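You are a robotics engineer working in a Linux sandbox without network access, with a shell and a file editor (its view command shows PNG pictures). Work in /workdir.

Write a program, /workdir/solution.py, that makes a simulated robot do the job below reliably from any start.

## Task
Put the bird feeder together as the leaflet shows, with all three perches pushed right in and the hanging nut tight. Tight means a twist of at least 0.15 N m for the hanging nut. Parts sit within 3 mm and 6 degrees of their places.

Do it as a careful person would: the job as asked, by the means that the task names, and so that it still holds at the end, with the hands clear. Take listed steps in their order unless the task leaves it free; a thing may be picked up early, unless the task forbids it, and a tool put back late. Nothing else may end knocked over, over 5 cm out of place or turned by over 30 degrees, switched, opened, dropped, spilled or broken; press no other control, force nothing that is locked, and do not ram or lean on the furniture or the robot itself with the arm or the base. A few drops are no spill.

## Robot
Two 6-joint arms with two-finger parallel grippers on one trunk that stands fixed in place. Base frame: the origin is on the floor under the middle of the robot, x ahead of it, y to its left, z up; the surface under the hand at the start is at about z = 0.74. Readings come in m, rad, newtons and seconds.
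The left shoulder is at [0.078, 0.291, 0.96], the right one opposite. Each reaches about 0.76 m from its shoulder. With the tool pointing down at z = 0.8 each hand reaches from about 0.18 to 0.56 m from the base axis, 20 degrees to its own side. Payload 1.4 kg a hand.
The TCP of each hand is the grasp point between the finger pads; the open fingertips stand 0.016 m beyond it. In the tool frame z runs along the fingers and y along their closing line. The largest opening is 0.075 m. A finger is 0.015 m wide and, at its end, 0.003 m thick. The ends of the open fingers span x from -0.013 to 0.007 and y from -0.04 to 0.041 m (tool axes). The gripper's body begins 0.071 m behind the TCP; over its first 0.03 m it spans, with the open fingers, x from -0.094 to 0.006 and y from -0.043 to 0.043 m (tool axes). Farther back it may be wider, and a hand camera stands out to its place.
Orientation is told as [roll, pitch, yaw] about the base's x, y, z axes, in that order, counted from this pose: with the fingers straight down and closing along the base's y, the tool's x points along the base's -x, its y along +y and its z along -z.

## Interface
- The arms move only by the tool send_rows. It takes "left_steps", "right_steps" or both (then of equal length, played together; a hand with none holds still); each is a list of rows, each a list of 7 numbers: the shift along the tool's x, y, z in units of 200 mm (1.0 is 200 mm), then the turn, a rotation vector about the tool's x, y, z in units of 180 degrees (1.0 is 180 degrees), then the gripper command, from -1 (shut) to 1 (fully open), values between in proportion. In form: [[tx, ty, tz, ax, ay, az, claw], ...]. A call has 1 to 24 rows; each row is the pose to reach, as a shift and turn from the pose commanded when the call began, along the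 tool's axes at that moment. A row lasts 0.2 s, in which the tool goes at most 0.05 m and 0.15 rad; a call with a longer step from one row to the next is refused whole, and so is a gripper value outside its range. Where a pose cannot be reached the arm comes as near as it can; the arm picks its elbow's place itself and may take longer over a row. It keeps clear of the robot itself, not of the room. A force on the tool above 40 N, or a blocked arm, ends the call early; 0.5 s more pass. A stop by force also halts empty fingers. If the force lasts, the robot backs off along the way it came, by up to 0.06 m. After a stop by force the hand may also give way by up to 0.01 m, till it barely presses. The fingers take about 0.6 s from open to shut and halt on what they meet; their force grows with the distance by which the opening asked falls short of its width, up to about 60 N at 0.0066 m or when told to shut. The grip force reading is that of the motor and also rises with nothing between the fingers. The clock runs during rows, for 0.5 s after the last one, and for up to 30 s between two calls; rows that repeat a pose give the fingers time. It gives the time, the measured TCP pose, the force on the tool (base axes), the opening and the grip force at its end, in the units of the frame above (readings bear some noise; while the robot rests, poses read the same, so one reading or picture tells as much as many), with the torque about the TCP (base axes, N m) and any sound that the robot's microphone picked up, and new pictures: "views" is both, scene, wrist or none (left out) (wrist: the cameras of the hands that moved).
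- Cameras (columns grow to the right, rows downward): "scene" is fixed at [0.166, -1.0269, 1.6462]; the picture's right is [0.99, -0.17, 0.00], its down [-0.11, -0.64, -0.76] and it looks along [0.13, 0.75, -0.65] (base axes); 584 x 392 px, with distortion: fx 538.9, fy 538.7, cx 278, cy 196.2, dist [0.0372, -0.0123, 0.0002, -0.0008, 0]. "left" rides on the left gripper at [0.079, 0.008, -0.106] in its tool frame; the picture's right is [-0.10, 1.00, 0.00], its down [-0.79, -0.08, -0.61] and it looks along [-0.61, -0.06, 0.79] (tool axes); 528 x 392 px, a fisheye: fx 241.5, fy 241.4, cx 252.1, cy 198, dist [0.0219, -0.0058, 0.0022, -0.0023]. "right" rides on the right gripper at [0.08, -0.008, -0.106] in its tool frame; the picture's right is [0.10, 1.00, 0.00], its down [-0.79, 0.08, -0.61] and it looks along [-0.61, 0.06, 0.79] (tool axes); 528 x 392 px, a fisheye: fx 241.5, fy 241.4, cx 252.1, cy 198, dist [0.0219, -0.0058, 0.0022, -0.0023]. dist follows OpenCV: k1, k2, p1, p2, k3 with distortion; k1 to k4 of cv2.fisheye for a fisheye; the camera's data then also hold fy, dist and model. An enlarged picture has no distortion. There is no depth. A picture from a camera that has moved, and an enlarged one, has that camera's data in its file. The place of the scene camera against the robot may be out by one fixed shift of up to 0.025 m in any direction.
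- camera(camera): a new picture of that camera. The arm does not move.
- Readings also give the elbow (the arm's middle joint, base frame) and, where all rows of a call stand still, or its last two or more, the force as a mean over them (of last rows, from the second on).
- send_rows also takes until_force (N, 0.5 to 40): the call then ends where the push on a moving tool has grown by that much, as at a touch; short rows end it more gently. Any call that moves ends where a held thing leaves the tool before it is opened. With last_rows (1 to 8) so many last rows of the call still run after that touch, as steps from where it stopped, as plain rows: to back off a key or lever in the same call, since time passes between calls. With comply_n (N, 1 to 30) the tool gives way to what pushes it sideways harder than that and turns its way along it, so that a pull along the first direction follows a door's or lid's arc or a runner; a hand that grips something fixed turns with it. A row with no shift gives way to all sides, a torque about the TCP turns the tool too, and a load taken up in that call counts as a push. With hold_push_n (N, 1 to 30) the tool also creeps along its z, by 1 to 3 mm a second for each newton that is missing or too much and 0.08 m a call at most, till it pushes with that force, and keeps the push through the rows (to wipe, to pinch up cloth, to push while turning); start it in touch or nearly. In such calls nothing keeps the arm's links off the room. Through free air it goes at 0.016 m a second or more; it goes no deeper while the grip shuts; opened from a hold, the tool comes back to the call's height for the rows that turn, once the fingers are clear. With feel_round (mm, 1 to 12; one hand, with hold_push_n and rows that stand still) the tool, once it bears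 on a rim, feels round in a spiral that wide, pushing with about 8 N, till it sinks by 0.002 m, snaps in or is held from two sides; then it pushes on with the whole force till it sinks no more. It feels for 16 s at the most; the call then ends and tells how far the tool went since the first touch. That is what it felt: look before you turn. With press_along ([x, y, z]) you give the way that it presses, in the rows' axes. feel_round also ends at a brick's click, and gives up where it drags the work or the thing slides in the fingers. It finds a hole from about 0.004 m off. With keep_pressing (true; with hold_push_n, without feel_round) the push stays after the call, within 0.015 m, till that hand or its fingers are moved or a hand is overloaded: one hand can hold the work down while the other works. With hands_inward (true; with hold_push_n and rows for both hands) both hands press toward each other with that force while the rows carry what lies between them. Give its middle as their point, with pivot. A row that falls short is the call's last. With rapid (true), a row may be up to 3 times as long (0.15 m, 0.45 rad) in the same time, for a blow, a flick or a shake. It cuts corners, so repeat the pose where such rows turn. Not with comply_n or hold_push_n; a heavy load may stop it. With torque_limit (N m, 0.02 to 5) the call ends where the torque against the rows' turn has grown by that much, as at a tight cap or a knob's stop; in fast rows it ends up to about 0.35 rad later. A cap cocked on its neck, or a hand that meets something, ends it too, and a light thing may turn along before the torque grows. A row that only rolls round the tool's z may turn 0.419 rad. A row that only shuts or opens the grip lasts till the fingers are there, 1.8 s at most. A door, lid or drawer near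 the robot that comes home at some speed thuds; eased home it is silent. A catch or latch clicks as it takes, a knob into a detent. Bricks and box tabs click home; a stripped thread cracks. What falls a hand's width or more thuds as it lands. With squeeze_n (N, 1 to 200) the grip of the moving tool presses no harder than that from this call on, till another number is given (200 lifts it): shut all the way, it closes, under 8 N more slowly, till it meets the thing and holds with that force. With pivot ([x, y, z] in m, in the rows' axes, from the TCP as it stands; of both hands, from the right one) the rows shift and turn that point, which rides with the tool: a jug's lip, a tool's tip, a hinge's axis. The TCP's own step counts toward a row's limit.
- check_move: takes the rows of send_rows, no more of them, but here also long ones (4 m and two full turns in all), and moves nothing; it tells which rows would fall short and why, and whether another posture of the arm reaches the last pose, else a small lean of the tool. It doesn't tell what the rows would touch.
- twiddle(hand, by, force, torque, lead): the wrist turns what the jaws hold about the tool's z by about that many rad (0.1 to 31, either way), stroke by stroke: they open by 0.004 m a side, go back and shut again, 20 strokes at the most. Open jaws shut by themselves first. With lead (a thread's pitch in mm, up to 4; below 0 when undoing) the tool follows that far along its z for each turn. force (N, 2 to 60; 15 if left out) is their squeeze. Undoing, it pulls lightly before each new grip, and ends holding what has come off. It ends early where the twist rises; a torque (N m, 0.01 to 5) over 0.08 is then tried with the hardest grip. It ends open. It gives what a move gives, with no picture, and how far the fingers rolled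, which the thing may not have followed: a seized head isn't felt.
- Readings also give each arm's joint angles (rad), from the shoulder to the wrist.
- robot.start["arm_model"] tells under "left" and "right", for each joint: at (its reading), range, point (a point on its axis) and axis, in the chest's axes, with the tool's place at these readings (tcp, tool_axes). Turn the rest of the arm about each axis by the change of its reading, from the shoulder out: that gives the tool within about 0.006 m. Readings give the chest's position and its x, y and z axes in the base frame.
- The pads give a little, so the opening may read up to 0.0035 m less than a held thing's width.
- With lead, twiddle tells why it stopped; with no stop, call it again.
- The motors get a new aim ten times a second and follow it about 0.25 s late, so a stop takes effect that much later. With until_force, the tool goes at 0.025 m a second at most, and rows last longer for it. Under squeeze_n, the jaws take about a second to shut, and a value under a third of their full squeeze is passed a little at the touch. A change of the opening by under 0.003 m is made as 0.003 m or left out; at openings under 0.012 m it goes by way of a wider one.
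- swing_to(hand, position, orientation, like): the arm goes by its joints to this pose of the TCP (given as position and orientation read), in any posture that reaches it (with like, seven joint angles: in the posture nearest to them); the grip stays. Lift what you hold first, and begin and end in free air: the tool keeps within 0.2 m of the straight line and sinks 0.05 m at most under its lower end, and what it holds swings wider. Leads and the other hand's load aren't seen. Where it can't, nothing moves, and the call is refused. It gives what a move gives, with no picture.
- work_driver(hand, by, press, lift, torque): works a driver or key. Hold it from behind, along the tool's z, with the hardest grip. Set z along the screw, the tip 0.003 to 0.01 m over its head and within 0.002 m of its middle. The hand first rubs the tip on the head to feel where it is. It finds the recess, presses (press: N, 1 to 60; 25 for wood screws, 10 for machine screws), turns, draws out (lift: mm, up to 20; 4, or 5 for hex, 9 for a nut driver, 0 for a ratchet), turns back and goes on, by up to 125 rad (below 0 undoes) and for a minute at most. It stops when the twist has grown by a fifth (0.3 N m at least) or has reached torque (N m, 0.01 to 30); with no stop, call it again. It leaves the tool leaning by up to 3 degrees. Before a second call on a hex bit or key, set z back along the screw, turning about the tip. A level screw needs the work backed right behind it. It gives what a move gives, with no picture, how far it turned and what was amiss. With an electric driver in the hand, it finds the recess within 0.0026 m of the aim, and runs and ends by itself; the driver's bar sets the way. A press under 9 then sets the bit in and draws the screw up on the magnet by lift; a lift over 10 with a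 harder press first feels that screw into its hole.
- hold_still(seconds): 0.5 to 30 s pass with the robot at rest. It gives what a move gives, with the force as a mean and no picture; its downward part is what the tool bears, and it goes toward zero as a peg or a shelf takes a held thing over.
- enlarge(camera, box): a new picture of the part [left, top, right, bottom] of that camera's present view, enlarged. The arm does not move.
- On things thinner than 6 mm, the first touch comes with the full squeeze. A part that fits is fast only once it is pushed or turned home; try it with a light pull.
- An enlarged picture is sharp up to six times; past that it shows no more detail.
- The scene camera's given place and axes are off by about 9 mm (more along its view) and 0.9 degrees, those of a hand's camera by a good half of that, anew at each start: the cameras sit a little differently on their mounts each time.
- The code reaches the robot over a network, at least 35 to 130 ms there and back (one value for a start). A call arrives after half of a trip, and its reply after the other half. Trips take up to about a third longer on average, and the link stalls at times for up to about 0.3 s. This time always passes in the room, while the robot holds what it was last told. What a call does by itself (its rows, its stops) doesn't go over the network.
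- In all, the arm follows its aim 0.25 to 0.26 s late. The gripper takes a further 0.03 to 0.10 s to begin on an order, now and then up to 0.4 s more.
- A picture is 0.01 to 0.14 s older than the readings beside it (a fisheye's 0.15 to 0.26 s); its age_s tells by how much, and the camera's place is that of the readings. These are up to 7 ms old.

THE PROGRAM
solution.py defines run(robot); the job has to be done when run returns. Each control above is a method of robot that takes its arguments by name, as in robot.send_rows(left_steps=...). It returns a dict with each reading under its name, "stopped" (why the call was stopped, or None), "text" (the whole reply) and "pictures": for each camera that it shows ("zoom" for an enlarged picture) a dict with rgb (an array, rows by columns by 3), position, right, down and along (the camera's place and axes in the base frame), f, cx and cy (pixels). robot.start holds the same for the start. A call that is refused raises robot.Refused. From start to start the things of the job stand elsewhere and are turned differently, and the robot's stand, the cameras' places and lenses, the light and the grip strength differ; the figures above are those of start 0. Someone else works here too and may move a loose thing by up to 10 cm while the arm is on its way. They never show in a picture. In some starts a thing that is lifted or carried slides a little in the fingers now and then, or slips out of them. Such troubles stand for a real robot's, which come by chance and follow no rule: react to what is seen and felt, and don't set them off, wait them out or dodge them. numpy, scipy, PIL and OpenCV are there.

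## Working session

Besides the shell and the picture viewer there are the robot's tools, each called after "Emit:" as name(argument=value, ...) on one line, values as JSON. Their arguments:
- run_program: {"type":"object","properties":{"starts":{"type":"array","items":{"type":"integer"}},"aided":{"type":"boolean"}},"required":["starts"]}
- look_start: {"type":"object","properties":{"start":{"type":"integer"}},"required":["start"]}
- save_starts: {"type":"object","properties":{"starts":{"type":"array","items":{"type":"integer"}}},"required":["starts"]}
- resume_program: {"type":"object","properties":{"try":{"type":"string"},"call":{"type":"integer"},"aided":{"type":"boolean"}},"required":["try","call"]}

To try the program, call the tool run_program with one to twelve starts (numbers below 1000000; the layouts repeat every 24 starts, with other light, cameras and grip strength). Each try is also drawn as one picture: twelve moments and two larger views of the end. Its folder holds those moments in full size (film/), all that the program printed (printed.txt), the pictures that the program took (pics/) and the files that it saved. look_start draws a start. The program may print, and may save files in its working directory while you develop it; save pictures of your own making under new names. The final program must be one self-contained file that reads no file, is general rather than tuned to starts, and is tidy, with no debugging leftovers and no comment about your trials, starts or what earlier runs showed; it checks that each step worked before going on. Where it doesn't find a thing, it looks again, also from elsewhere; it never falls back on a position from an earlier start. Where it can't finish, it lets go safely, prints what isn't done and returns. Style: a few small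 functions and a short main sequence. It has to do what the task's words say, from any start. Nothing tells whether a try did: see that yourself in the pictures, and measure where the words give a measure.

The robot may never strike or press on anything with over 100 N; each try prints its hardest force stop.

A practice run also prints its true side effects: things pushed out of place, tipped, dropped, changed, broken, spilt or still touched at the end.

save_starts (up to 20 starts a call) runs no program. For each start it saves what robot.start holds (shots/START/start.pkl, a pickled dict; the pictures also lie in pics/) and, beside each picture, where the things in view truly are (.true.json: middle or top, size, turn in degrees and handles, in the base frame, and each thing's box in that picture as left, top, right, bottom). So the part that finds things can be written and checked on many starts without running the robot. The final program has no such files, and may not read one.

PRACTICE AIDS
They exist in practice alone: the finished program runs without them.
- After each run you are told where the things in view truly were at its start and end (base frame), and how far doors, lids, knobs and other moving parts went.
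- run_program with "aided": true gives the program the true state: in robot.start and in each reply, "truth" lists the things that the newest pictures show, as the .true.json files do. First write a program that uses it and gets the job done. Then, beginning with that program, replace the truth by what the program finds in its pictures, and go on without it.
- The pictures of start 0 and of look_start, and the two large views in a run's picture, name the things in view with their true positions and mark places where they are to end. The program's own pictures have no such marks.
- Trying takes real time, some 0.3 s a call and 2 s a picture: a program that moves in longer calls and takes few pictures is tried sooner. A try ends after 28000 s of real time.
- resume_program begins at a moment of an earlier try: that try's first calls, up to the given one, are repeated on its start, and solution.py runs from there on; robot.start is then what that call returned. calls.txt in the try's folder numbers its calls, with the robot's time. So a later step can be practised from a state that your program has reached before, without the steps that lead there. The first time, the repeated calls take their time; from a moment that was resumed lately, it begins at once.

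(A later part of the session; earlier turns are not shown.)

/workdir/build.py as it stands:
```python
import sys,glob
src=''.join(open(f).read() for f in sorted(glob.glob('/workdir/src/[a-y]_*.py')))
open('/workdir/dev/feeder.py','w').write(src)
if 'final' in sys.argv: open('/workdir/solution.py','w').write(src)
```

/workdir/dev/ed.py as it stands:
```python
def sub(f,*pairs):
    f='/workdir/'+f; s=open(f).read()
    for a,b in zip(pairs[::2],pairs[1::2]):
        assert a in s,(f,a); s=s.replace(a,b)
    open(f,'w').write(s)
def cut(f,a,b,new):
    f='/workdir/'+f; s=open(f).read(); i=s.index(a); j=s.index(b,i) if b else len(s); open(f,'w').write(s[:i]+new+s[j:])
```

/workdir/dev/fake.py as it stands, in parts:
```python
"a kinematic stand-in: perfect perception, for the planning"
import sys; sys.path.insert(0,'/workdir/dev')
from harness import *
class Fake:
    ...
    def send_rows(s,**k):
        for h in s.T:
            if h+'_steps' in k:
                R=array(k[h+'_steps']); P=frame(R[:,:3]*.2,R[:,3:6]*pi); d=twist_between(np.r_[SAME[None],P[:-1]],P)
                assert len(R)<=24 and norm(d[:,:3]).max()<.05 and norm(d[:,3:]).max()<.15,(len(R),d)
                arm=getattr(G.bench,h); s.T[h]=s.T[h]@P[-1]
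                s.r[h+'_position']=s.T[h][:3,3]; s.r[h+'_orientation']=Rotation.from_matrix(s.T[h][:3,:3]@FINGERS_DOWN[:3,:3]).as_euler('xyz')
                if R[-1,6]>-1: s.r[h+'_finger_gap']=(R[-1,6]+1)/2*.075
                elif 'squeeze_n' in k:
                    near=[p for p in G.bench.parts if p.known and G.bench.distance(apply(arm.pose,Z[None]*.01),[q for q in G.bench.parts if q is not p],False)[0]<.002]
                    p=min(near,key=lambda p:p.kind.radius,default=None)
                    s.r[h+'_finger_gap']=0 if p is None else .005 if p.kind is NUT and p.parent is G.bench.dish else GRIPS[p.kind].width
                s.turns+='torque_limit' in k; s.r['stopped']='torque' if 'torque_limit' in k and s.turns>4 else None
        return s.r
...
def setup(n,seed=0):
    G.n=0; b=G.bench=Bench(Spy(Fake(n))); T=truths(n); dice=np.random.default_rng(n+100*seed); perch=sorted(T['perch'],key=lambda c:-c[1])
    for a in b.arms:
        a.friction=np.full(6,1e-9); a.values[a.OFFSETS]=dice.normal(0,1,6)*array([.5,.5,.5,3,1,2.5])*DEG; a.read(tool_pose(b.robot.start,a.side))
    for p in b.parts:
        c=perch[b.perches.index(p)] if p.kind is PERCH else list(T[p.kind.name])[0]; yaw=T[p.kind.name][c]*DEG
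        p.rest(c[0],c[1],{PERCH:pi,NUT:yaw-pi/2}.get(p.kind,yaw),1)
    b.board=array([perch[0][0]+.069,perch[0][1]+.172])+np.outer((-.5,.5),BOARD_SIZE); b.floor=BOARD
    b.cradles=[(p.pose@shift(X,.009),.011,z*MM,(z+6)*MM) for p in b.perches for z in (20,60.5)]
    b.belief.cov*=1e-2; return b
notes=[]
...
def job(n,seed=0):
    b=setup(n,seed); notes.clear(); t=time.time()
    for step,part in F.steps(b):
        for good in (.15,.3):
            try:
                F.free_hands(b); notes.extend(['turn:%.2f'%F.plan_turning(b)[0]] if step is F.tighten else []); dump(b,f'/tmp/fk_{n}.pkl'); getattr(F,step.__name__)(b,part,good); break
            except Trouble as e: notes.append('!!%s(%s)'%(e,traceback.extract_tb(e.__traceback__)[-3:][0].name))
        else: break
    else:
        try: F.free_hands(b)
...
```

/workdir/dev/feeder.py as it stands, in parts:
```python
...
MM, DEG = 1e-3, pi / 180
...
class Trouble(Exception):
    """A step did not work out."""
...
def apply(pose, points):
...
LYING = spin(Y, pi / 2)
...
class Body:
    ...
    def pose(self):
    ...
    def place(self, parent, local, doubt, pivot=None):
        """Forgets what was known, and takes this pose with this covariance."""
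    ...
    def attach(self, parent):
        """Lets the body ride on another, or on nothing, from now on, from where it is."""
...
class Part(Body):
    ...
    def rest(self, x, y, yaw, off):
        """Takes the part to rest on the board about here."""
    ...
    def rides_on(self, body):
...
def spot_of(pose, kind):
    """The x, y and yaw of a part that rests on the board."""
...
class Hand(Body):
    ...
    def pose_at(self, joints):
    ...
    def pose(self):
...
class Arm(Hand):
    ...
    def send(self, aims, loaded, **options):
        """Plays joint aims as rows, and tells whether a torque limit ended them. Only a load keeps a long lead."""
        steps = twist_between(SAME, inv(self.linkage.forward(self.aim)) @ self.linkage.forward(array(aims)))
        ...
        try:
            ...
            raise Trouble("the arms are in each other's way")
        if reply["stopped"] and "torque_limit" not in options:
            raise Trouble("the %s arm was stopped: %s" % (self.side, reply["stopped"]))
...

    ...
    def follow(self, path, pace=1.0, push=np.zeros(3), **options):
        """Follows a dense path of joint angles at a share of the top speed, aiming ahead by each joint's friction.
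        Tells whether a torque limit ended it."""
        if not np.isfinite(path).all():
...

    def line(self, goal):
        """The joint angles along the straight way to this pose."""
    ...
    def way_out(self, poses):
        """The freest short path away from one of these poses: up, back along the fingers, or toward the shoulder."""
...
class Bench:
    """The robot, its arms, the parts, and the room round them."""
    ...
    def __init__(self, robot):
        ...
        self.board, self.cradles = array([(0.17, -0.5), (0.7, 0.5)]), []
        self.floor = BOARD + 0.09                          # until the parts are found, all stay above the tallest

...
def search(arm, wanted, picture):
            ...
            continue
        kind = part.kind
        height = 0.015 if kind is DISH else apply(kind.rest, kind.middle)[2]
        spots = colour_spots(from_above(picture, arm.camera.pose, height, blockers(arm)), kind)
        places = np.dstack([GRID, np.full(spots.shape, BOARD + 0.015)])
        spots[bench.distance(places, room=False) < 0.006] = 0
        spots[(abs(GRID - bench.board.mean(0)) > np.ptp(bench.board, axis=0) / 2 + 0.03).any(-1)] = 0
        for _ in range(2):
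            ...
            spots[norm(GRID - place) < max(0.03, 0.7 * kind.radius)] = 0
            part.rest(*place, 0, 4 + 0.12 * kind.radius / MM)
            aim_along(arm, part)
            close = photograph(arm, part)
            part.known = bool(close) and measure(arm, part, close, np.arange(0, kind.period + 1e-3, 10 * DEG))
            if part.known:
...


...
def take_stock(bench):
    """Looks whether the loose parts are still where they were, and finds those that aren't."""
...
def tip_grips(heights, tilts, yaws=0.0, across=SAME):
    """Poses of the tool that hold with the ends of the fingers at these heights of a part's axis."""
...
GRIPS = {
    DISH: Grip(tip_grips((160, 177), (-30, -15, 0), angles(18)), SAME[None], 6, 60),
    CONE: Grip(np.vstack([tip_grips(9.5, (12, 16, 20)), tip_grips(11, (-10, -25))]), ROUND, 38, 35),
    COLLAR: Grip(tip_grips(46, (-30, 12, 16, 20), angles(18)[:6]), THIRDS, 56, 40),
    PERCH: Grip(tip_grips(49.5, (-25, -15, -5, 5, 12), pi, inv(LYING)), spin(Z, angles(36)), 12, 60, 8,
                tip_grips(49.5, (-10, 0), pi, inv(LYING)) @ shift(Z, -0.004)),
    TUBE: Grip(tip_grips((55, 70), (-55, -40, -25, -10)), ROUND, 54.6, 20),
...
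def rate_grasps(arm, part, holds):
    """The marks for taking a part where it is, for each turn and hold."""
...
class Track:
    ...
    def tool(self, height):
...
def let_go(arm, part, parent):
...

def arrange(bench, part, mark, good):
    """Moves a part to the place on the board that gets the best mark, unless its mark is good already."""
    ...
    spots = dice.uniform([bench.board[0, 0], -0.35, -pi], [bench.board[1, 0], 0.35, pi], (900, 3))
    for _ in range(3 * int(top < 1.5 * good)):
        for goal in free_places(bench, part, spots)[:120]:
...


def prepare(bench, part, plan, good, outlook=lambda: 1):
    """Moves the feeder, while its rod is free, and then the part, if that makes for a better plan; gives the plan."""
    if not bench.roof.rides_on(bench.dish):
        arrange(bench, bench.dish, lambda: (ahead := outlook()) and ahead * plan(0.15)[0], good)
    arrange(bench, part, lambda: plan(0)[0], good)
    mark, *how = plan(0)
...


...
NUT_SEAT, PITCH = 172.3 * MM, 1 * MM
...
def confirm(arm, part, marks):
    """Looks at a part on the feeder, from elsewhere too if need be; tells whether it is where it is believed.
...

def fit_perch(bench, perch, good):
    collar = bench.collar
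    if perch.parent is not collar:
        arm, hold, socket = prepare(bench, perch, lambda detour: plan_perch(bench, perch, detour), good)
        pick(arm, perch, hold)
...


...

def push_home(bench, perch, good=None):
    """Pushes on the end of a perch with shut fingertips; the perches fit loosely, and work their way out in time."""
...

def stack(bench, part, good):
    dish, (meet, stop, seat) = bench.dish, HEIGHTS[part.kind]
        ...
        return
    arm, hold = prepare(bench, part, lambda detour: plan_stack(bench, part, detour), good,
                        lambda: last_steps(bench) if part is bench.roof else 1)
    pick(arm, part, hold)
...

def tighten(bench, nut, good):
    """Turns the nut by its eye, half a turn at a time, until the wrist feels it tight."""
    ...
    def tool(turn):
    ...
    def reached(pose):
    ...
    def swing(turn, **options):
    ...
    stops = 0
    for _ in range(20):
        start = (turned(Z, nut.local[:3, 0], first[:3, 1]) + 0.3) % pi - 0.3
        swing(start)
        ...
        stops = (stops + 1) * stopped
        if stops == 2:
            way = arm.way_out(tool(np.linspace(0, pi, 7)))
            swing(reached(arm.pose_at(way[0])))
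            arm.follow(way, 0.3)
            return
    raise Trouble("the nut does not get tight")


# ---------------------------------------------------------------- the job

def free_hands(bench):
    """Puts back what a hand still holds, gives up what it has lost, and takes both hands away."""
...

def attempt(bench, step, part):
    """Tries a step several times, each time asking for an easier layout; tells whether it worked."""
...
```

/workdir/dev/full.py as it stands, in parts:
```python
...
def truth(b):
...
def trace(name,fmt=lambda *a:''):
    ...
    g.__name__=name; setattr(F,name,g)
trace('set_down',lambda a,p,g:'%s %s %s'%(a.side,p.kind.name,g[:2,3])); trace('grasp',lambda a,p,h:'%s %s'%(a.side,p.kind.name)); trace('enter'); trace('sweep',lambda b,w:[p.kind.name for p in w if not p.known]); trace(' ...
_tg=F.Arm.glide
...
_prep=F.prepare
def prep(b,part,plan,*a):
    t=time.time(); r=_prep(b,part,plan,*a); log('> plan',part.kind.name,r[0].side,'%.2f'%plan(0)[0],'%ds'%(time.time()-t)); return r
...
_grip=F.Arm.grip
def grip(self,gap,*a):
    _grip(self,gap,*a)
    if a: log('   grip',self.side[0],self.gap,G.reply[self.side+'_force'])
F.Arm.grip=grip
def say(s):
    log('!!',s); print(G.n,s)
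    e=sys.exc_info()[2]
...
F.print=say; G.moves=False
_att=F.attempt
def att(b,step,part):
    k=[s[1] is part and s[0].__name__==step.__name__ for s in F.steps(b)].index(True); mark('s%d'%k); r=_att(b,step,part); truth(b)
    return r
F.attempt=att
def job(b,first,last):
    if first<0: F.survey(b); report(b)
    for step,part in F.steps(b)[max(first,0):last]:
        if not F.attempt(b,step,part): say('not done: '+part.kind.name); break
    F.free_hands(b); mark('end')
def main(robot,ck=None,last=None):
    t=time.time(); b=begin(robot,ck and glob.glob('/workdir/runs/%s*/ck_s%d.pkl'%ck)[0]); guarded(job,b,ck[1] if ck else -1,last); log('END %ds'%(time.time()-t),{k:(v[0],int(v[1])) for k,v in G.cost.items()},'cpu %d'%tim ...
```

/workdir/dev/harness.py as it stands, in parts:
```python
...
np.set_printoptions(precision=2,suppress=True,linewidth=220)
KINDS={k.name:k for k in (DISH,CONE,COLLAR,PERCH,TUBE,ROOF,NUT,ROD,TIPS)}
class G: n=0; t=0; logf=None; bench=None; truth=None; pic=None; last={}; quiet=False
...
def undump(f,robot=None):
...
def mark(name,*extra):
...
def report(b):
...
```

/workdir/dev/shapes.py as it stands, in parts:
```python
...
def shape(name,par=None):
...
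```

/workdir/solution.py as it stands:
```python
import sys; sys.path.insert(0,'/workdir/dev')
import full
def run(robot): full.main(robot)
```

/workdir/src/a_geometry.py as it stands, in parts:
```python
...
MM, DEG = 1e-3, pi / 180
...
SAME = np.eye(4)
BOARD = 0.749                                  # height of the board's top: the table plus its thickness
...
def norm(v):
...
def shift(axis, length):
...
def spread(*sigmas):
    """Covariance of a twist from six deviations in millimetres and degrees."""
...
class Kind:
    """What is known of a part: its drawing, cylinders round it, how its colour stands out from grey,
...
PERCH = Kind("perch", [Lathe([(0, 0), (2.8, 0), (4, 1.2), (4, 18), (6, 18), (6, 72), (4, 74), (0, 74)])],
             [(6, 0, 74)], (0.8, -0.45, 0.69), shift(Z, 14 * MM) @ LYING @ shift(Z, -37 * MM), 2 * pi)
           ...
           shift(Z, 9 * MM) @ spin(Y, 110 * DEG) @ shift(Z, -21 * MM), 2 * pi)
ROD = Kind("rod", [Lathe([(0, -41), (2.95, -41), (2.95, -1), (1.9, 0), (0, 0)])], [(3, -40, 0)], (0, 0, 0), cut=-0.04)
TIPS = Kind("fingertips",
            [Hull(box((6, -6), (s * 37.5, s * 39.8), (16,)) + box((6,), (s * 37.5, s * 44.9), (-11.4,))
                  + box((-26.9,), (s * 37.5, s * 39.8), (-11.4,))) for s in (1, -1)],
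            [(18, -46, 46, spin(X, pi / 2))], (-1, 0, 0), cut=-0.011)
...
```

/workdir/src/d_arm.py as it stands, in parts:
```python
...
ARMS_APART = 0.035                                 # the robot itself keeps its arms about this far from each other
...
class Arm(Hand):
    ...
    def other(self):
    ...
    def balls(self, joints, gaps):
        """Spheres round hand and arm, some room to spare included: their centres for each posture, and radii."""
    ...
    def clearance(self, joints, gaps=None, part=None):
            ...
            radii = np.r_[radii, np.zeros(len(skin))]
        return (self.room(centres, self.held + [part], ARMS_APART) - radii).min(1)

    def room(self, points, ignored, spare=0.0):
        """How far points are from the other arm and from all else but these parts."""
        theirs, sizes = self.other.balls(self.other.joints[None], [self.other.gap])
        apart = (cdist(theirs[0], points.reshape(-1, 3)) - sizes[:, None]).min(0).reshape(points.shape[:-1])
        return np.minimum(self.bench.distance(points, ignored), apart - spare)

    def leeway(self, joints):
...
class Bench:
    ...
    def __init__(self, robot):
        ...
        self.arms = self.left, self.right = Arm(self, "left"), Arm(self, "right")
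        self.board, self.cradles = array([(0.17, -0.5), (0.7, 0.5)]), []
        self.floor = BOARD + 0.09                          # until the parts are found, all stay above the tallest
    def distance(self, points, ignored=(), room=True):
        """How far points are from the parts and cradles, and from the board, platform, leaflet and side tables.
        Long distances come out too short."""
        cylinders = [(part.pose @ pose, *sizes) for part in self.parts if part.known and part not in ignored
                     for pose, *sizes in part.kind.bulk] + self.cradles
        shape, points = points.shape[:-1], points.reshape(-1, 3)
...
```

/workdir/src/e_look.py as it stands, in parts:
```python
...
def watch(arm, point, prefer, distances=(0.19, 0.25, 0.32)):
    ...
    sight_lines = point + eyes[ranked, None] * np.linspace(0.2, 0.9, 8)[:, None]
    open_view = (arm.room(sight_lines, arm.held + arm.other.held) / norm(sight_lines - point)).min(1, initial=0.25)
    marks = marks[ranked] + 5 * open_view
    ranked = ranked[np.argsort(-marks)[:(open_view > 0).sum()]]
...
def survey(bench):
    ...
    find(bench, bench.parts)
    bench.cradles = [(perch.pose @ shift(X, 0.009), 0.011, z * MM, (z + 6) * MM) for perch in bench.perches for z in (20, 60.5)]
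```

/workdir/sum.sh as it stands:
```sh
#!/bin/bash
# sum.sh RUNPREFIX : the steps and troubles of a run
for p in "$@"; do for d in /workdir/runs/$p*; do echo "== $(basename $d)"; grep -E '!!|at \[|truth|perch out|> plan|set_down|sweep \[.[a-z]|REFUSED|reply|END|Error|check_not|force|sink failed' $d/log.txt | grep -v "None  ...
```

```bash
cd /workdir && cat > /tmp/t.py <<'E'
import sys; sys.path.insert(0,'/workdir/dev')
from harness import *
b,n,_=undump('runs/056_start7/ck_end.pkl'); report(b)
for p in b.perches[1:]:
    print([rate_grasps(a,p,GRIPS[PERCH].poses).max().round(2) for a in b.arms],[c[0][:3,3].round(3) for c in b.cradles[::2]])
b.cradles=[(p.pose@shift(X,.009),.011,z*MM,(z+6)*MM) for p in b.perches[1:] for z in (20,60.5)]
for p in b.perches[1:]: print([rate_grasps(a,p,GRIPS[PERCH].poses).max().round(2) for a in b.arms],p.pose[:3,3].round(3).tolist())
E
python3 /tmp/t.py | cut -c1-250
cat > /tmp/e.py <<'E'
import sys; sys.path.insert(0,'dev')
from ed import *
sub('src/a_geometry.py','ROD = Kind(','CRADLES = Kind("cradles", [], [(11, z, z + 6, shift(X, 9 * MM)) for z in (20, 60.5)], (0, 0, 0))\nROD = Kind(')
sub('src/d_arm.py',"self.board, self.cradles = array([(0.17, -0.5), (0.7, 0.5)]), []","self.cradles = [Part(self.belief, CRADLES) for _ in self.perches]\n        self.board = array([(0.17, -0.5), (0.7, 0.5)])",
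'''for part in self.parts if part.known and part not in ignored
                     for pose, *sizes in part.kind.bulk] + self.cradles''','''for part in self.parts + self.cradles
                     if part.known and part not in ignored for pose, *sizes in part.kind.bulk]''',
'''    def room(self, points, ignored, spare=0.0):
        """How far points are from the other arm and from all else but these parts."""
        theirs, sizes = self.other.balls(self.other.joints[None], [self.other.gap])
        apart = (cdist(theirs[0], points.reshape(-1, 3)) - sizes[:, None]).min(0).reshape(points.shape[:-1])
        return np.minimum(self.bench.distance(points, ignored), apart - spare)
''','''    def distance(self, points):
        """How far points are from this arm."""
        centres, radii = self.balls(self.joints[None], [self.gap])
        return (cdist(centres[0], points.reshape(-1, 3)) - radii[:, None]).min(0).reshape(points.shape[:-1])
''',"        return (self.room(centres, self.held + [part], ARMS_APART) - radii).min(1)",
"        room = np.minimum(self.bench.distance(centres, self.held + [part]), self.other.distance(centres) - ARMS_APART)\n        return (room - radii).min(1)")
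sub('src/e_look.py',"    open_view = (arm.room(sight_lines, arm.held + arm.other.held) / norm(sight_lines - point)).min(1, initial=0.25)\n",
"""    room = arm.bench.distance(sight_lines, arm.held + arm.other.held, arm.bench.floor == BOARD)
    open_view = (np.minimum(room, arm.other.distance(sight_lines)) / norm(sight_lines - point)).min(1, initial=0.25)
""")
cut('src/e_look.py',"    bench.cradles = [",None,'''    for perch, cradles in zip(bench.perches, bench.cradles):
        cradles.place(perch, SAME, spread(0.1, 0.1, 0.1, 0.1, 0.1, 0.1))
        cradles.attach(None)
        cradles.known = True
''')
sub('dev/fake.py',"    b.cradles=[(p.pose@shift(X,.009),.011,z*MM,(z+6)*MM) for p in b.perches for z in (20,60.5)]\n","    for p,c in zip(b.perches,b.cradles): c.local=p.pose; c.known=True\n")
sub('dev/harness.py',"NUT,ROD,TIPS)","NUT,ROD,TIPS,CRADLES)")
E
python3 /tmp/e.py && python3 build.py && python3 dev/fake.py 7
```

```text
   0    0.0 left base [-1.96 -1.5   0.38] off [ 0.2  -0.1  -0.21  0.11  2.37 -1.77] sd [0.38 0.5  0.49 0.43 0.2  0.43] sag [ 0.    0.63 -0.11  3.63  3.83 -0.  ] cam [ 2.19 -0.79 -1.22 -0.27 -0.11  0.17] sd [0.51 0.75 0.65 0.18 0.2  0.33]
   0    0.0 right base [ 8.36 -0.08 -0.6 ] off [-0.56 -1.32  0.8   1.37 -1.68 -0.14] sd [0.35 0.25 0.3  0.17 0.06 0.23] sag [ 0.    2.42  0.56  5.24  2.69 -0.  ] cam [-1.16 -2.3   1.61 -0.44 -0.26 -0.34] sd [0.21 0.44 0.37 0.06 0.06 0.22]
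   0    0.0 dish True [426.8 -13.2 840. ] z axis [ 0. -0.  1.] yaw -67.9
   0    0.0 roof True [630.9 -23.  765.5] z axis [-0. -0.  1.] yaw 0.0
   0    0.0 collar True [426.7 -13.6 791.8] z axis [ 0. -0.  1.] yaw 51.7
   0    0.0 cone True [426.4 -13.3 777.1] z axis [ 0.   -0.01  1.  ] yaw 132.1
   0    0.0 tube True [561.6 146.5 791.5] z axis [ 0. -0.  1.] yaw 0.0
   0    0.0 perch True [360.3  -4.4 784.9] z axis [-0.99  0.14 -0.06] yaw -7.6
   0    0.0 perch True [ 469.6 -367.1  763.3] z axis [-1.   -0.01 -0.  ] yaw -32.1
   0    0.0 perch True [ 469.1 -307.2  763.3] z axis [-1.   -0.01 -0.  ] yaw 40.1
   0    0.0 nut True [ 575.8 -394.   756.8] z axis [-0.67  0.65 -0.35] yaw -45.2
   0    0.0 board [[0.358, -0.51], [0.698, 0.33]]
[np.float64(0.0), np.float64(0.0)] [array([ 0.49, -0.25,  0.75]), array([ 0.49, -0.37,  0.75]), array([ 0.49, -0.31,  0.75])]
[np.float64(0.0), np.float64(0.39)] [array([ 0.49, -0.25,  0.75]), array([ 0.49, -0.37,  0.75]), array([ 0.49, -0.31,  0.75])]
[np.float64(0.0), np.float64(0.58)] [0.507, -0.367, 0.763]
[np.float64(0.0), np.float64(0.58)] [0.506, -0.307, 0.763]
7 [dish>0.43,0.27] con:L0.41 col:L0.54 per:R0.33 per:R0.17 [dish>0.47,0.02] per:R0.46 tub:L1.00 [dish>0.43,0.25] roo:L0.58 [nut>0.55,-0.38] nut:R0.46 turn:0.56 | 283 calls 41s
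```

```bash
cd /workdir && cat > /tmp/e.py <<'E'
import sys; sys.path.insert(0,'dev')
from ed import *
sub('src/e_look.py',"    for perch, cradles in zip(","    bench.perches.sort(key=lambda perch: norm(perch.middle - bench.dish.middle))\n    for perch, cradles in zip(")
E
python3 /tmp/e.py && python3 build.py
```

```text
(no output)
```

Emit:
run_program(starts=[7], aided=true)

```text
start 7: the program ran to its end; ended at 1230 s after 751 calls; force stops 0; side effects: none; picture: runs/057_start7/film.png
truly, at the start (base frame, m): feeder dish middle [0.468, -0.047, 0.84], turned 101.0 degrees; seed cone middle [0.43, 0.069, 0.762], turned -3.0 degrees; port collar middle [0.388, 0.165, 0.778], turned -107.0 degrees; perch middle [0.47, -0.25, 0.763], turned -90.0 degrees; perch middle [0.47, -0.31, 0.763], turned -90.0 degrees; perch middle [0.471, -0.37, 0.763], turned -90.0 degrees; seed tube middle [0.563, 0.142, 0.791], turned 158.0 degrees; feeder roof middle [0.633, -0.025, 0.765], turned -82.0 degrees; hanging nut middle [0.575, -0.397, 0.758], turned -134.0 degrees
truly, at the end (base frame, m): feeder dish middle [0.416, 0.158, 0.84], turned -14.0 degrees; seed cone middle [0.415, 0.158, 0.776], turned -7.0 degrees; port collar middle [0.41, 0.165, 0.792], turned -134.0 degrees; perch middle [0.368, 0.205, 0.785], turned -132.0 degrees; perch middle [0.4, 0.094, 0.785], turned -14.0 degrees; perch middle [0.481, 0.176, 0.785], turned 104.0 degrees; seed tube middle [0.416, 0.158, 0.855], turned 177.0 degrees; feeder roof middle [0.415, 0.158, 0.905], turned -5.0 degrees; hanging nut middle [0.416, 0.158, 0.943], turned 175.0 degrees; bird feeder parts board middle [0.538, -0.08, 0.751], turned -90.0 degrees
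524 trouble with the nut: the right arm cannot bring the nut there
```

```bash
cd /workdir && N=70 W=200 ./sum.sh 057
```

```text
== 057_start7
6  > sweep ['dish']
47  > sweep ['roof', 'collar', 'cone', 'tube', 'perch', 'perch', 'perch', 'nut']
79  > set_down right dish [ 0.42 -0.11]
90  > plan cone right 0.41 62s
121  truth [('dish', 0.0, 0, 0), ('cone', 0.0, 13, 0)]
141  > set_down right dish [0.44 0.03]
150  > plan collar left 0.20 69s
178  sink failed
197  truth [('dish', 0.0, 0, 0), ('cone', 1.0, 13, 0), ('coll', 8.5, 13, 0)]
207  > plan perch right 0.46 0s
243  perch out 0.2
244  truth [('dish', 0.0, 0, 0), ('cone', 1.0, 13, 0), ('coll', 7.6, 13, 0), ('perc', 67.1, 28, 94)]
251  > plan perch right 0.46 0s
283  sink failed
309  perch out 0.4
310  truth [('dish', 0.0, 0, 0), ('cone', 1.0, 13, 0), ('coll', 8.9, 13, 0), ('perc', 68.4, 28, 94), ('perc', 67.1, 28, 94)]
327  > set_down left dish [0.42 0.06]
339  > plan perch right 0.47 100s
363  sink failed
387  perch out 0.5
388  truth [('dish', 0.0, 0, 0), ('cone', 1.4, 13, 0), ('coll', 9.4, 13, 0), ('perc', 68.2, 27, 94), ('perc', 67.5, 27, 94), ('perc', 65.8, 27, 94)]
394  > plan tube left 1.00 0s
435  truth [('dish', 0.0, 0, 0), ('cone', 1.4, 13, 0), ('coll', 9.2, 13, 0), ('perc', 68.0, 27, 94), ('perc', 66.5, 27, 94), ('perc', 67.1, 27, 94), ('tube', 1.0, 63, 0)]
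454  > set_down left dish [0.42 0.16]
466  > plan roof right 0.69 103s
507  truth [('dish', 0.0, 0, 0), ('cone', 1.4, 13, 0), ('coll', 8.6, 13, 0), ('perc', 68.0, 26, 94), ('perc', 67.2, 27, 94), ('perc', 67.5, 27, 94), ('tube', 0.0, 63, 0), ('roof', 1.4, 139, 0)]
510  > plan nut right 0.26 0s
524  !! trouble with the nut: the right arm cannot bring the nut there
524  at [('attempt', 1692), ('stack', 1590), ('__init__', 1342)]
524  > set_down right nut [ 0.59 -0.4 ]
536  > plan nut right 0.24 0s
575  truth [('dish', 0.0, 0, 0), ('cone', 1.0, 13, 0), ('coll', 7.8, 13, 0), ('perc', 67.1, 26, 94), ('perc', 67.1, 27, 94), ('perc', 67.5, 27, 94), ('tube', 0.0, 63, 0), ('roof', 1.0, 139, 0), ('nut'
697  reply send_rows stopped in row 14 (left hand): the torque grew by the amount asked; the commanded pose is now the measured one ['stopped in row 14 (left hand): the torque grew by the amount asked
697  force l [1.1, 0.7, -0.3] [ 0.1 0.02 -0.14]
704  reply send_rows stopped in row 4 (left hand): the torque grew by the amount asked; the commanded pose is now the measured one ['stopped in row 4 (left hand): the torque grew by the amount asked; 
704  force l [1.1, 0.7, 1.6] [-0.03 0. -0.18]
708  truth [('dish', 0.0, 0, 0), ('cone', 1.0, 13, 0), ('coll', 9.2, 13, 0), ('perc', 67.9, 26, 94), ('perc', 67.2, 26, 94), ('perc', 67.4, 27, 94), ('tube', 0.0, 63, 0), ('roof', 1.0, 139, 0), ('nut'
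722  perch out 0.6
723  truth [('dish', 0.0, 0, 0), ('cone', 1.0, 13, 0), ('coll', 9.2, 13, 0), ('perc', 67.2, 27, 94), ('perc', 67.2, 26, 94), ('perc', 67.4, 27, 94), ('tube', 0.0, 63, 0), ('roof', 1.0, 139, 0), ('nut'
736  perch out 0.3
737  truth [('dish', 0.0, 0, 0), ('cone', 1.0, 13, 0), ('coll', 9.2, 13, 0), ('perc', 67.2, 27, 94), ('perc', 66.0, 27, 93), ('perc', 67.4, 27, 94), ('tube', 0.0, 63, 0), ('roof', 1.0, 139, 0), ('nut'
749  perch out 0.3
750  truth [('dish', 0.0, 0, 0), ('cone', 1.0, 13, 0), ('coll', 9.2, 13, 0), ('perc', 67.2, 27, 94), ('perc', 66.0, 27, 93), ('perc', 67.4, 27, 94), ('tube', 0.0, 63, 0), ('roof', 1.0, 139, 0), ('nut'
751  END 2108s {'send_rows': (491, 1727), 'enlarge': (242, 233), 'camera': (18, 16)} cpu 137
```

```bash
cd /workdir; grep -E 'sink|> enter|watch_across|plan' runs/057_start7/log.txt | awk '{$2=""; print}' | cut -c1-130 | head -100; grep ' base \[' runs/057_start7/log.txt | cut -c1-260
```

```text
90  > plan cone right 0.41 62s
106  > enter
111  sink from [ -0.1 0.3 185. -0.3 0.5 0. ] doubt 0.45
112  sink want 179.0 [ 0.5 -0.6 174.7 -0.2 0.2 0.2] [2.1, 0.2, 0.1]
113  sink want 173.0 [ 0.1 -0.4 173.8 -0. 0.3 0.1] [1.4, -0.2, 1.3]
114  sink want 168.0 [ 0. -0.6 165.9 0.1 0. -0.2] [2.9, 0.5, 0.0]
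115  sink from [ 0.4 1.4 59.8 0.5 -0.4 -0.3] doubt 1.11
116  sink want 53.8 [ 0.1 0.1 52.9 0.1 0.1 -0.1] [-1.2, 0.3, -0.7]
150  > plan collar left 0.20 69s
167  > enter
177  sink from [ 0.5 0.1 29.5 -0.3 0.2 -0.1] doubt 0.60
178  sink want 23.5 [ 1.6 1.5 29.5 -0.8 0.1 -0. ] [-1.4, 0.7, -1.9]
178  sink failed
183  > watch_across
189  sink from [-0.1 0.3 30.2 -0. 0.2 -0.3] doubt 0.44
190  sink want 24.2 [ 0.3 0.4 24.3 0.1 -0.1 -0.2] [1.5, -1.2, -2.1]
191  sink want 18.2 [ 0.4 0.3 19.5 -0.2 -0.1 0.1] [1.4, -0.3, -2.0]
192  sink want 12.0 [-0.1 0.1 12.8 -0.3 -0.1 -0.1] [-0.2, 0.2, -1.7]
207  > plan perch right 0.46 0s
223  > enter
233  sink from [ 0. -0.1 50.2 -0.1 -0.2 0.1] doubt 0.78
234  sink want 44.2 [-0.7 -0.1 45.2 -0.4 0. 0.3] [-2.3, -1.1, 0.4]
235  sink want 38.2 [ 0.1 0.3 37.8 0.3 -0.5 -0.1] [-0.4, -0.7, -0.9]
236  sink want 32.0 [-0.1 1.1 31.2 -0.2 0. 0.1] [-2.3, -1.2, 0.5]
251  > plan perch right 0.46 0s
267  > enter
281  sink from [ 0.1 -0.2 50.6 0.1 -0.1 0.7] doubt 0.69
282  sink want 44.6 [-2.5 -6.4 47.2 0.3 -0.5 -0.7] [-3.3, -2.1, 0.3]
283  sink want 38.6 [-2.7 -4.2 46. 0.7 -1.2 -1.3] [-2.1, -3.2, -0.4]
283  sink failed
290  > watch_across
298  sink from [-0.3 0.5 51.7 0.7 -1. 1.3] doubt 0.49
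299  sink want 45.7 [-0.4 2.1 46.5 -0.2 -0.2 0.6] [-2.6, -2.0, -0.4]
300  sink want 39.7 [-1. 0.2 37.2 -0.1 -0. 0. ] [-1.6, -2.1, -0.1]
301  sink want 32.0 [-1.3 0.2 31.7 0. -0.1 0.1] [-1.7, -0.6, -0.3]
339  > plan perch right 0.47 100s
354  > enter
361  sink from [ 0.4 -0.3 50.5 -0.1 0.6 -0.1] doubt 0.62
362  sink want 44.5 [ 0. -0.7 46. 0.1 -0.4 0.1] [-2.3, -3.2, -0.1]
363  sink want 38.5 [ 0. -0. 44.3 0.6 -0.4 -0. ] [-0.6, -4.4, 1.2]
363  sink failed
369  > watch_across
376  sink from [-0.2 -0.7 51. 0. 1.3 -0. ] doubt 0.44
377  sink want 45.0 [ 0. -0.2 45.7 -0.1 0. -0.2] [-2.4, -2.1, -0.7]
378  sink want 39.0 [ 0. -0.6 40. -0.1 -0.1 -0.3] [-2.0, -1.7, 0.3]
379  sink want 32.0 [-0. 1.1 31. 0.2 -0.2 -0.1] [-1.6, -1.6, -1.4]
394  > plan tube left 1.00 0s
411  > enter
418  > watch_across
428  sink from [-0. -0.3 75.1 0.1 -0.6 -0.2] doubt 0.72
429  sink want 69.1 [-0.7 -0.7 66.9 -0.2 0.3 -0.2] [-1.7, 0.7, 0.1]
430  sink want 61.5 [ 1.3 0.3 62.6 -0.1 -0.1 -0.2] [-1.0, 1.6, 2.2]
466  > plan roof right 0.69 103s
481  > enter
489  > watch_across
496  sink from [ -0.1 -0.2 170.1 0.1 0.4 0.2] doubt 0.46
497  sink want 164.1 [ -0.4 -0.4 161.9 0.2 0.5 0.1] [1.7, 1.4, -0.2]
498  sink want 158.1 [ 0. 0.8 156.7 -0. -0.3 -0.5] [2.2, 2.4, -1.5]
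500  sink from [ 1.4 1.7 148.8 -0.2 -0.3 0.2] doubt 0.83
501  sink want 142.8 [ 0.3 0.6 145. -0.3 -0.2 0.1] [0.7, 1.6, 0.6]
502  sink want 137.5 [ -2. -2.2 139.4 -0. -0.4 0.1] [0.4, -0.1, 1.3]
510  > plan nut right 0.26 0s
536  > plan nut right 0.24 0s
554  > enter
567  sink from [ 0.5 -0. 185.7 -0. 1. 0.1] doubt 0.72
568  sink want 179.7 [ -0. 0.9 179.2 0.1 0.1 0. ] [0.4, 0.8, 1.8]
569  sink want 176.0 [ -1.8 -2.1 179.9 -0.5 -1.5 0.2] [3.7, 1.7, 0.4]
570  sink want 175.0 [ 0.4 0.5 179.1 -0.4 -0.8 0.2] [-1.6, 2.1, 0.3]
  57  114.7 left base [-5.95 -1.3   0.29] off [ 0.23 -0.55  0.08 -0.25  2.84 -1.22] sd [0.46 0.43 0.41 0.24 0.09 0.32] sag [ 0.    1.42  0.28  3.49  3.36 -0.  ] cam [ 2.09 -0.35 -1.97 -0.11  0.15  0.24] sd [0.33 0.59 0.46 0.08 0.08 0.3 ]
  57  114.7 right base [ 5.94  1.3  -2.03] off [-0.31 -0.6   0.4   1.75 -1.67 -0.32] sd [0.46 0.47 0.45 0.34 0.1  0.3 ] sag [ 0.    0.83  0.46  3.49  1.76 -0.  ] cam [-1.07 -1.66  1.36 -0.33 -0.08 -0.05] sd [0.34 0.58 0.47 0.1  0.1  0.28]
```

```bash
cd /workdir && cat > /tmp/e.py <<'E'
import sys; sys.path.insert(0,'dev')
from ed import *
sub('src/d_arm.py',"        self.floor = BOARD + 0.09                          # until the parts are found, all stay above the tallest",
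"""        self.floor = BOARD + 0.09                  # until the parts are found, the arms stay above them
        self.good = 0.15                           # a plan with this mark is not worth moving things for""")
sub('src/f_handle.py',"def arrange(bench, part, mark, good):","def arrange(bench, part, mark):","top < 1.5 * good","top < 1.5 * bench.good",
"def prepare(bench, part, plan, good, outlook","def prepare(bench, part, plan, outlook","plan(0.15)[0], good)","plan(0.15)[0])","plan(0)[0], good)","plan(0)[0])",
"tip_grips(49.5, (-10, 0), pi, inv(LYING)) @ shift(Z, -0.004))","tip_grips(49.5, (-10, 0), (0, pi), inv(LYING)) @ shift(Z, -0.004))")
sub('src/g_perch.py',"def fit_perch(bench, perch, good)","def fit_perch(bench, perch)","perch, detour), good)","perch, detour))","perch, good=None)","perch)",
"def stack(bench, part, good)","def stack(bench, part)","part, detour), good,\n","part, detour),\n","def tighten(bench, nut, good)","def tighten(bench, nut)",
'''        if stops == 2:
            way = arm.way_out(tool(np.linspace(0, pi, 7)))
            swing(reached(arm.pose_at(way[0])))
            arm.follow(way, 0.3)
            return
    raise Trouble("the nut does not get tight")
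''','''        if stops == 2:
            break
    way = arm.way_out(tool(np.linspace(0, pi, 7)))
    swing(reached(arm.pose_at(way[0])))
    arm.follow(way, 0.3)
    confirm(arm, nut, [bench.roof])
    if stops < 2 or nut.local[2, 3] > NUT_SEAT + 2.5 * MM:
        raise Trouble("the nut does not get tight")
''',"for _ in range(20):\n        start","for _ in range(18):\n        start")
sub('src/e_look.py',"        spots[bench.distance(places, room=False) < 0.006] = 0\n","        spots[bench.distance(places, [rider for rider in bench.parts if rider.rides_on(part)], False) < 0.006] = 0\n",
"part.rest(*place, 0, 4 +","part.rest(*place, yaw, 4 +","        kind = part.kind\n        height = 0.015","        kind, yaw = part.kind, spot_of(part.pose, part.kind)[2]\n        height = 0.015",
"np.arange(0, kind.period + 1e-3, 10 * DEG))","np.arange(0, kind.period + 1e-3, 10 * DEG) - kind.period / 2)")
cut('src/h_job.py','def attempt(',None,'''def do_step(bench, step, part):
    free_hands(bench)
    take_stock(bench)
    step(bench, part)


def attempt(action, bench, *details):
    """Tries an action several times, each time asking for an easier layout; tells whether it worked."""
    for bench.good in (0.15, 0.15, 0.25, 0.25, 0.35):
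        try:
            action(bench, *details)
            return True
        except Trouble as why:
            print("trouble:", why)
    return False


def steps(bench):
    return ([(stack, bench.cone), (stack, bench.collar)] + [(fit_perch, perch) for perch in bench.perches]
            + [(stack, bench.tube), (stack, bench.roof), (stack, bench.nut), (tighten, bench.nut)]
            + [(push_home, perch) for perch in bench.perches])


def run(robot):
    bench = Bench(robot)
    ready = attempt(survey, bench)
    to_do = steps(bench)
    while ready and to_do and attempt(do_step, bench, *to_do[0]):
        to_do.pop(0)
    if not attempt(free_hands, bench):
        attempt(lower_and_open, bench)
    for step, part in to_do:
        print("not done: %s (%s)" % (step.__name__.replace("_", " "), part.kind.name))
''')
sub('src/h_job.py','def do_step(','''def lower_and_open(bench):
    """The last resort: brings what a hand holds straight down until it touches, and lets go of it."""
    for arm in bench.arms:
        if arm.held:
            drop = min(apply(part.pose, part.kind.skin)[:, 2].min() for part in arm.held) - BOARD
            path = arm.line(shift(Z, -drop) @ arm.pose)
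            arm.follow(path[np.isfinite(path).all(1)], 0.3, until_force=6)
            let_go(arm, next(part for part in arm.held if part.parent is arm), None)


def do_step(''')
sub('src/d_arm.py','''if reply["stopped"] and "torque_limit" not in options:''','''if reply["stopped"] and not options.keys() & {"torque_limit", "until_force"}:''',
"and tells whether a torque limit ended them.","and tells whether a limit ended them.","Tells whether a torque limit ended it.","Tells whether a limit on force or torque ended it.")
cut('dev/full.py','_att=F.attempt','def main(','''_att=F.attempt
def att(action,b,*a):
    if a: mark('s%d'%[s[1] is a[1] and s[0].__name__==a[0].__name__ for s in F.steps(b)].index(True))
    r=_att(action,b,*a); truth(b); return r
F.attempt=att
def job(b,first,last):
    if first<0: F.attempt(F.survey,b); report(b)
    for step,part in F.steps(b)[max(first,0):last]:
        if not F.attempt(F.do_step,b,step,part): say('not done: '+part.kind.name); break
    F.attempt(F.free_hands,b); mark('end')
''')
sub('dev/full.py',"def say(s):\n","def say(*s):\n    s=' '.join(map(str,s))\n","def prep(b,part,plan,*a)","def prep(b,part,plan,*a)","trace('push_home')","trace('push_home'); trace('tighten')",
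"    _grip(self,gap,*a)\n","    _grip(self,gap,*a)\n")
sub('dev/fake.py',"for good in (.15,.3):","for b.good in (.15,.3):","(b,part,good)","(b,part)")
E
python3 /tmp/e.py && python3 build.py && python3 dev/fake.py 2 12 && python3 -m pyflakes dev/feeder.py 2>&1 | head
```

```text
2 con:L0.38 col:L0.31 per:R0.46 per:L0.26 [dish>0.33,-0.05] per:R0.46 tub:L1.00 roo:R0.75 nut:R0.36 turn:0.66 !!the nut does not get tight(job) turn:0.66 !!the nut does not get tight(job) | 235 calls 16s
12 con:R0.41 col:L0.49 per:L0.25 per:R0.23 [dish>0.41,-0.12] per:R0.25 tub:L1.00 roo:R0.75 [nut>0.37,-0.37] nut:R0.41 turn:0.73 !!the nut does not get tight(job) turn:0.73 !!the nut does not get tight(job) | 253 calls 27s
python3.13: No module named pyflakes
```

```bash
cd /workdir && sed -i 's/s.turns>4/s.turns>20/' dev/fake.py && python3 dev/fake.py 2 && cat solution.py && sed -i "s/|truth|/|/" sum.sh && cat >> sum.sh <<'E'
E
sed -i "s/| head -\${N:-45}; done; done/| head -\${N:-45}; grep truth \$d\/log.txt | tail -1 | cut -c1-330; done; done/" sum.sh; cat sum.sh
```

```text
2 con:L0.38 col:L0.31 per:R0.46 per:L0.26 [dish>0.33,-0.05] per:R0.46 tub:L1.00 roo:R0.75 nut:R0.36 turn:0.66 | 291 calls 20s
import sys; sys.path.insert(0,'/workdir/dev')
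import full
def run(robot): full.main(robot)
#!/bin/bash
# sum.sh RUNPREFIX : the steps and troubles of a run
for p in "$@"; do for d in /workdir/runs/$p*; do echo "== $(basename $d)"; grep -E '!!|at \[|perch out|> plan|set_down|sweep \[.[a-z]|REFUSED|reply|END|Error|check_not|force|sink failed' $d/log.txt | grep -v "None \['stops so far" | awk '{$2=""; k=$3 $4 $5 $6 $7; if(k!=p || $3!="reply")print; p=k}' | cut -c1-${W:-150} | head -${N:-45}; grep truth $d/log.txt | tail -1 | cut -c1-330; done; done
```

Emit:
run_program(starts=[40], aided=true)

```text
start 40: the program ran to its end; ended at 530 s after 356 calls; force stops 0; side effects: none; picture: runs/058_start40/film.png
truly, at the start (base frame, m): feeder dish middle [0.252, 0.068, 0.84], turned -42.0 degrees; seed cone middle [0.245, 0.321, 0.762], turned 158.0 degrees; port collar middle [0.449, 0.221, 0.778], turned 99.0 degrees; perch middle [0.263, -0.094, 0.763], turned -90.0 degrees; perch middle [0.263, -0.154, 0.763], turned -90.0 degrees; perch middle [0.262, -0.214, 0.763], turned -90.0 degrees; seed tube middle [0.381, 0.419, 0.791], turned -155.0 degrees; feeder roof middle [0.447, -0.11, 0.765], turned 99.0 degrees; hanging nut middle [0.294, -0.253, 0.758], turned -88.0 degrees; bird feeder parts board middle [0.333, 0.076, 0.751], turned -90.0 degrees; bird feeder leaflet middle [0.645, 0.135, 0.873], turned -96.0 degrees
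truly, at the end (base frame, m): feeder dish middle [0.251, 0.07, 0.84], turned -44.0 degrees; seed cone middle [0.252, 0.071, 0.776], turned -86.0 degrees; port collar middle [0.26, 0.068, 0.792], turned 76.0 degrees; perch middle [0.263, -0.094, 0.763], turned -90.0 degrees; perch middle [0.263, -0.154, 0.763], turned -90.0 degrees; perch middle [0.262, -0.214, 0.763], turned -90.0 degrees; seed tube middle [0.381, 0.419, 0.791], turned -155.0 degrees; feeder roof middle [0.447, -0.11, 0.765], turned 99.0 degrees; hanging nut middle [0.294, -0.253, 0.758], turned -88.0 degrees; sponge middle [0.485, -0.605, 0.896]; bird feeder parts board middle [0.333, 0.076, 0.751], turned -90.0 degrees; coffee bean beaker middle [0.34, -0.7, 0.92], turned 90.0 degrees; bird feeder leaflet middle [0.645, 0.135, 0.873], turned -96.0 degrees
228 trouble: the collar does not go in
297 trouble: cannot see the perch
311 trouble: cannot see the perch
325 trouble: cannot see the perch
339 trouble: cannot see the perch
353 trouble: cannot see the perch
354 not done: perch
```

```bash
cd /workdir && N=60 W=130 ./sum.sh 058
```

```text
== 058_start40
6  > sweep ['dish']
12  reply send_rows None ["left hand out of reach, approached as far as the arm can: row 6 (row 6: the arm would meet the robot's 
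41  reply send_rows None ["right hand out of reach, approached as far as the arm can: row 1 (row 1: the arm would meet the robot's
50  > sweep ['roof', 'collar', 'cone', 'tube', 'perch', 'perch', 'perch', 'nut']
76  > sweep ['perch']
79  > plan cone left 0.41 0s
125  > sweep ['perch']
128  > plan collar left 0.67 0s
158  sink failed
174  sink failed
191  sink failed
213  sink failed
227  sink failed
228  !! trouble: the collar does not go in
228  at [('attempt', 1709), ('do_step', 1702), ('stack', 1598), ('lower', 1616), ('enter', 1476)]
229  > set_down left collar [0.43 0.22]
249  > sweep ['perch']
252  > plan collar left 0.65 0s
293  > plan perch right 0.22 0s
297  !! trouble: cannot see the perch
297  at [('attempt', 1709), ('do_step', 1702), ('fit_perch', 1502), ('pick', 1329), ('grasp', 1313)]
307  > plan perch right 0.21 0s
311  !! trouble: cannot see the perch
311  at [('attempt', 1709), ('do_step', 1702), ('fit_perch', 1502), ('pick', 1329), ('grasp', 1313)]
321  > plan perch right 0.21 99s
325  !! trouble: cannot see the perch
325  at [('attempt', 1709), ('do_step', 1702), ('fit_perch', 1502), ('pick', 1329), ('grasp', 1313)]
335  > plan perch right 0.21 114s
339  !! trouble: cannot see the perch
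339  at [('attempt', 1709), ('do_step', 1702), ('fit_perch', 1502), ('pick', 1329), ('grasp', 1313)]
349  > plan perch left 0.20 127s
353  !! trouble: cannot see the perch
353  at [('attempt', 1709), ('do_step', 1702), ('fit_perch', 1502), ('pick', 1329), ('grasp', 1313)]
354  !! not done: perch
356  END 881s {'send_rows': (172, 334), 'enlarge': (169, 125), 'camera': (15, 11)} cpu 416
 356  529.6    truth [('dish', 0.0, 0, 0), ('cone', 1.4, 13, 0), ('coll', 9.2, 13, 0)]
```

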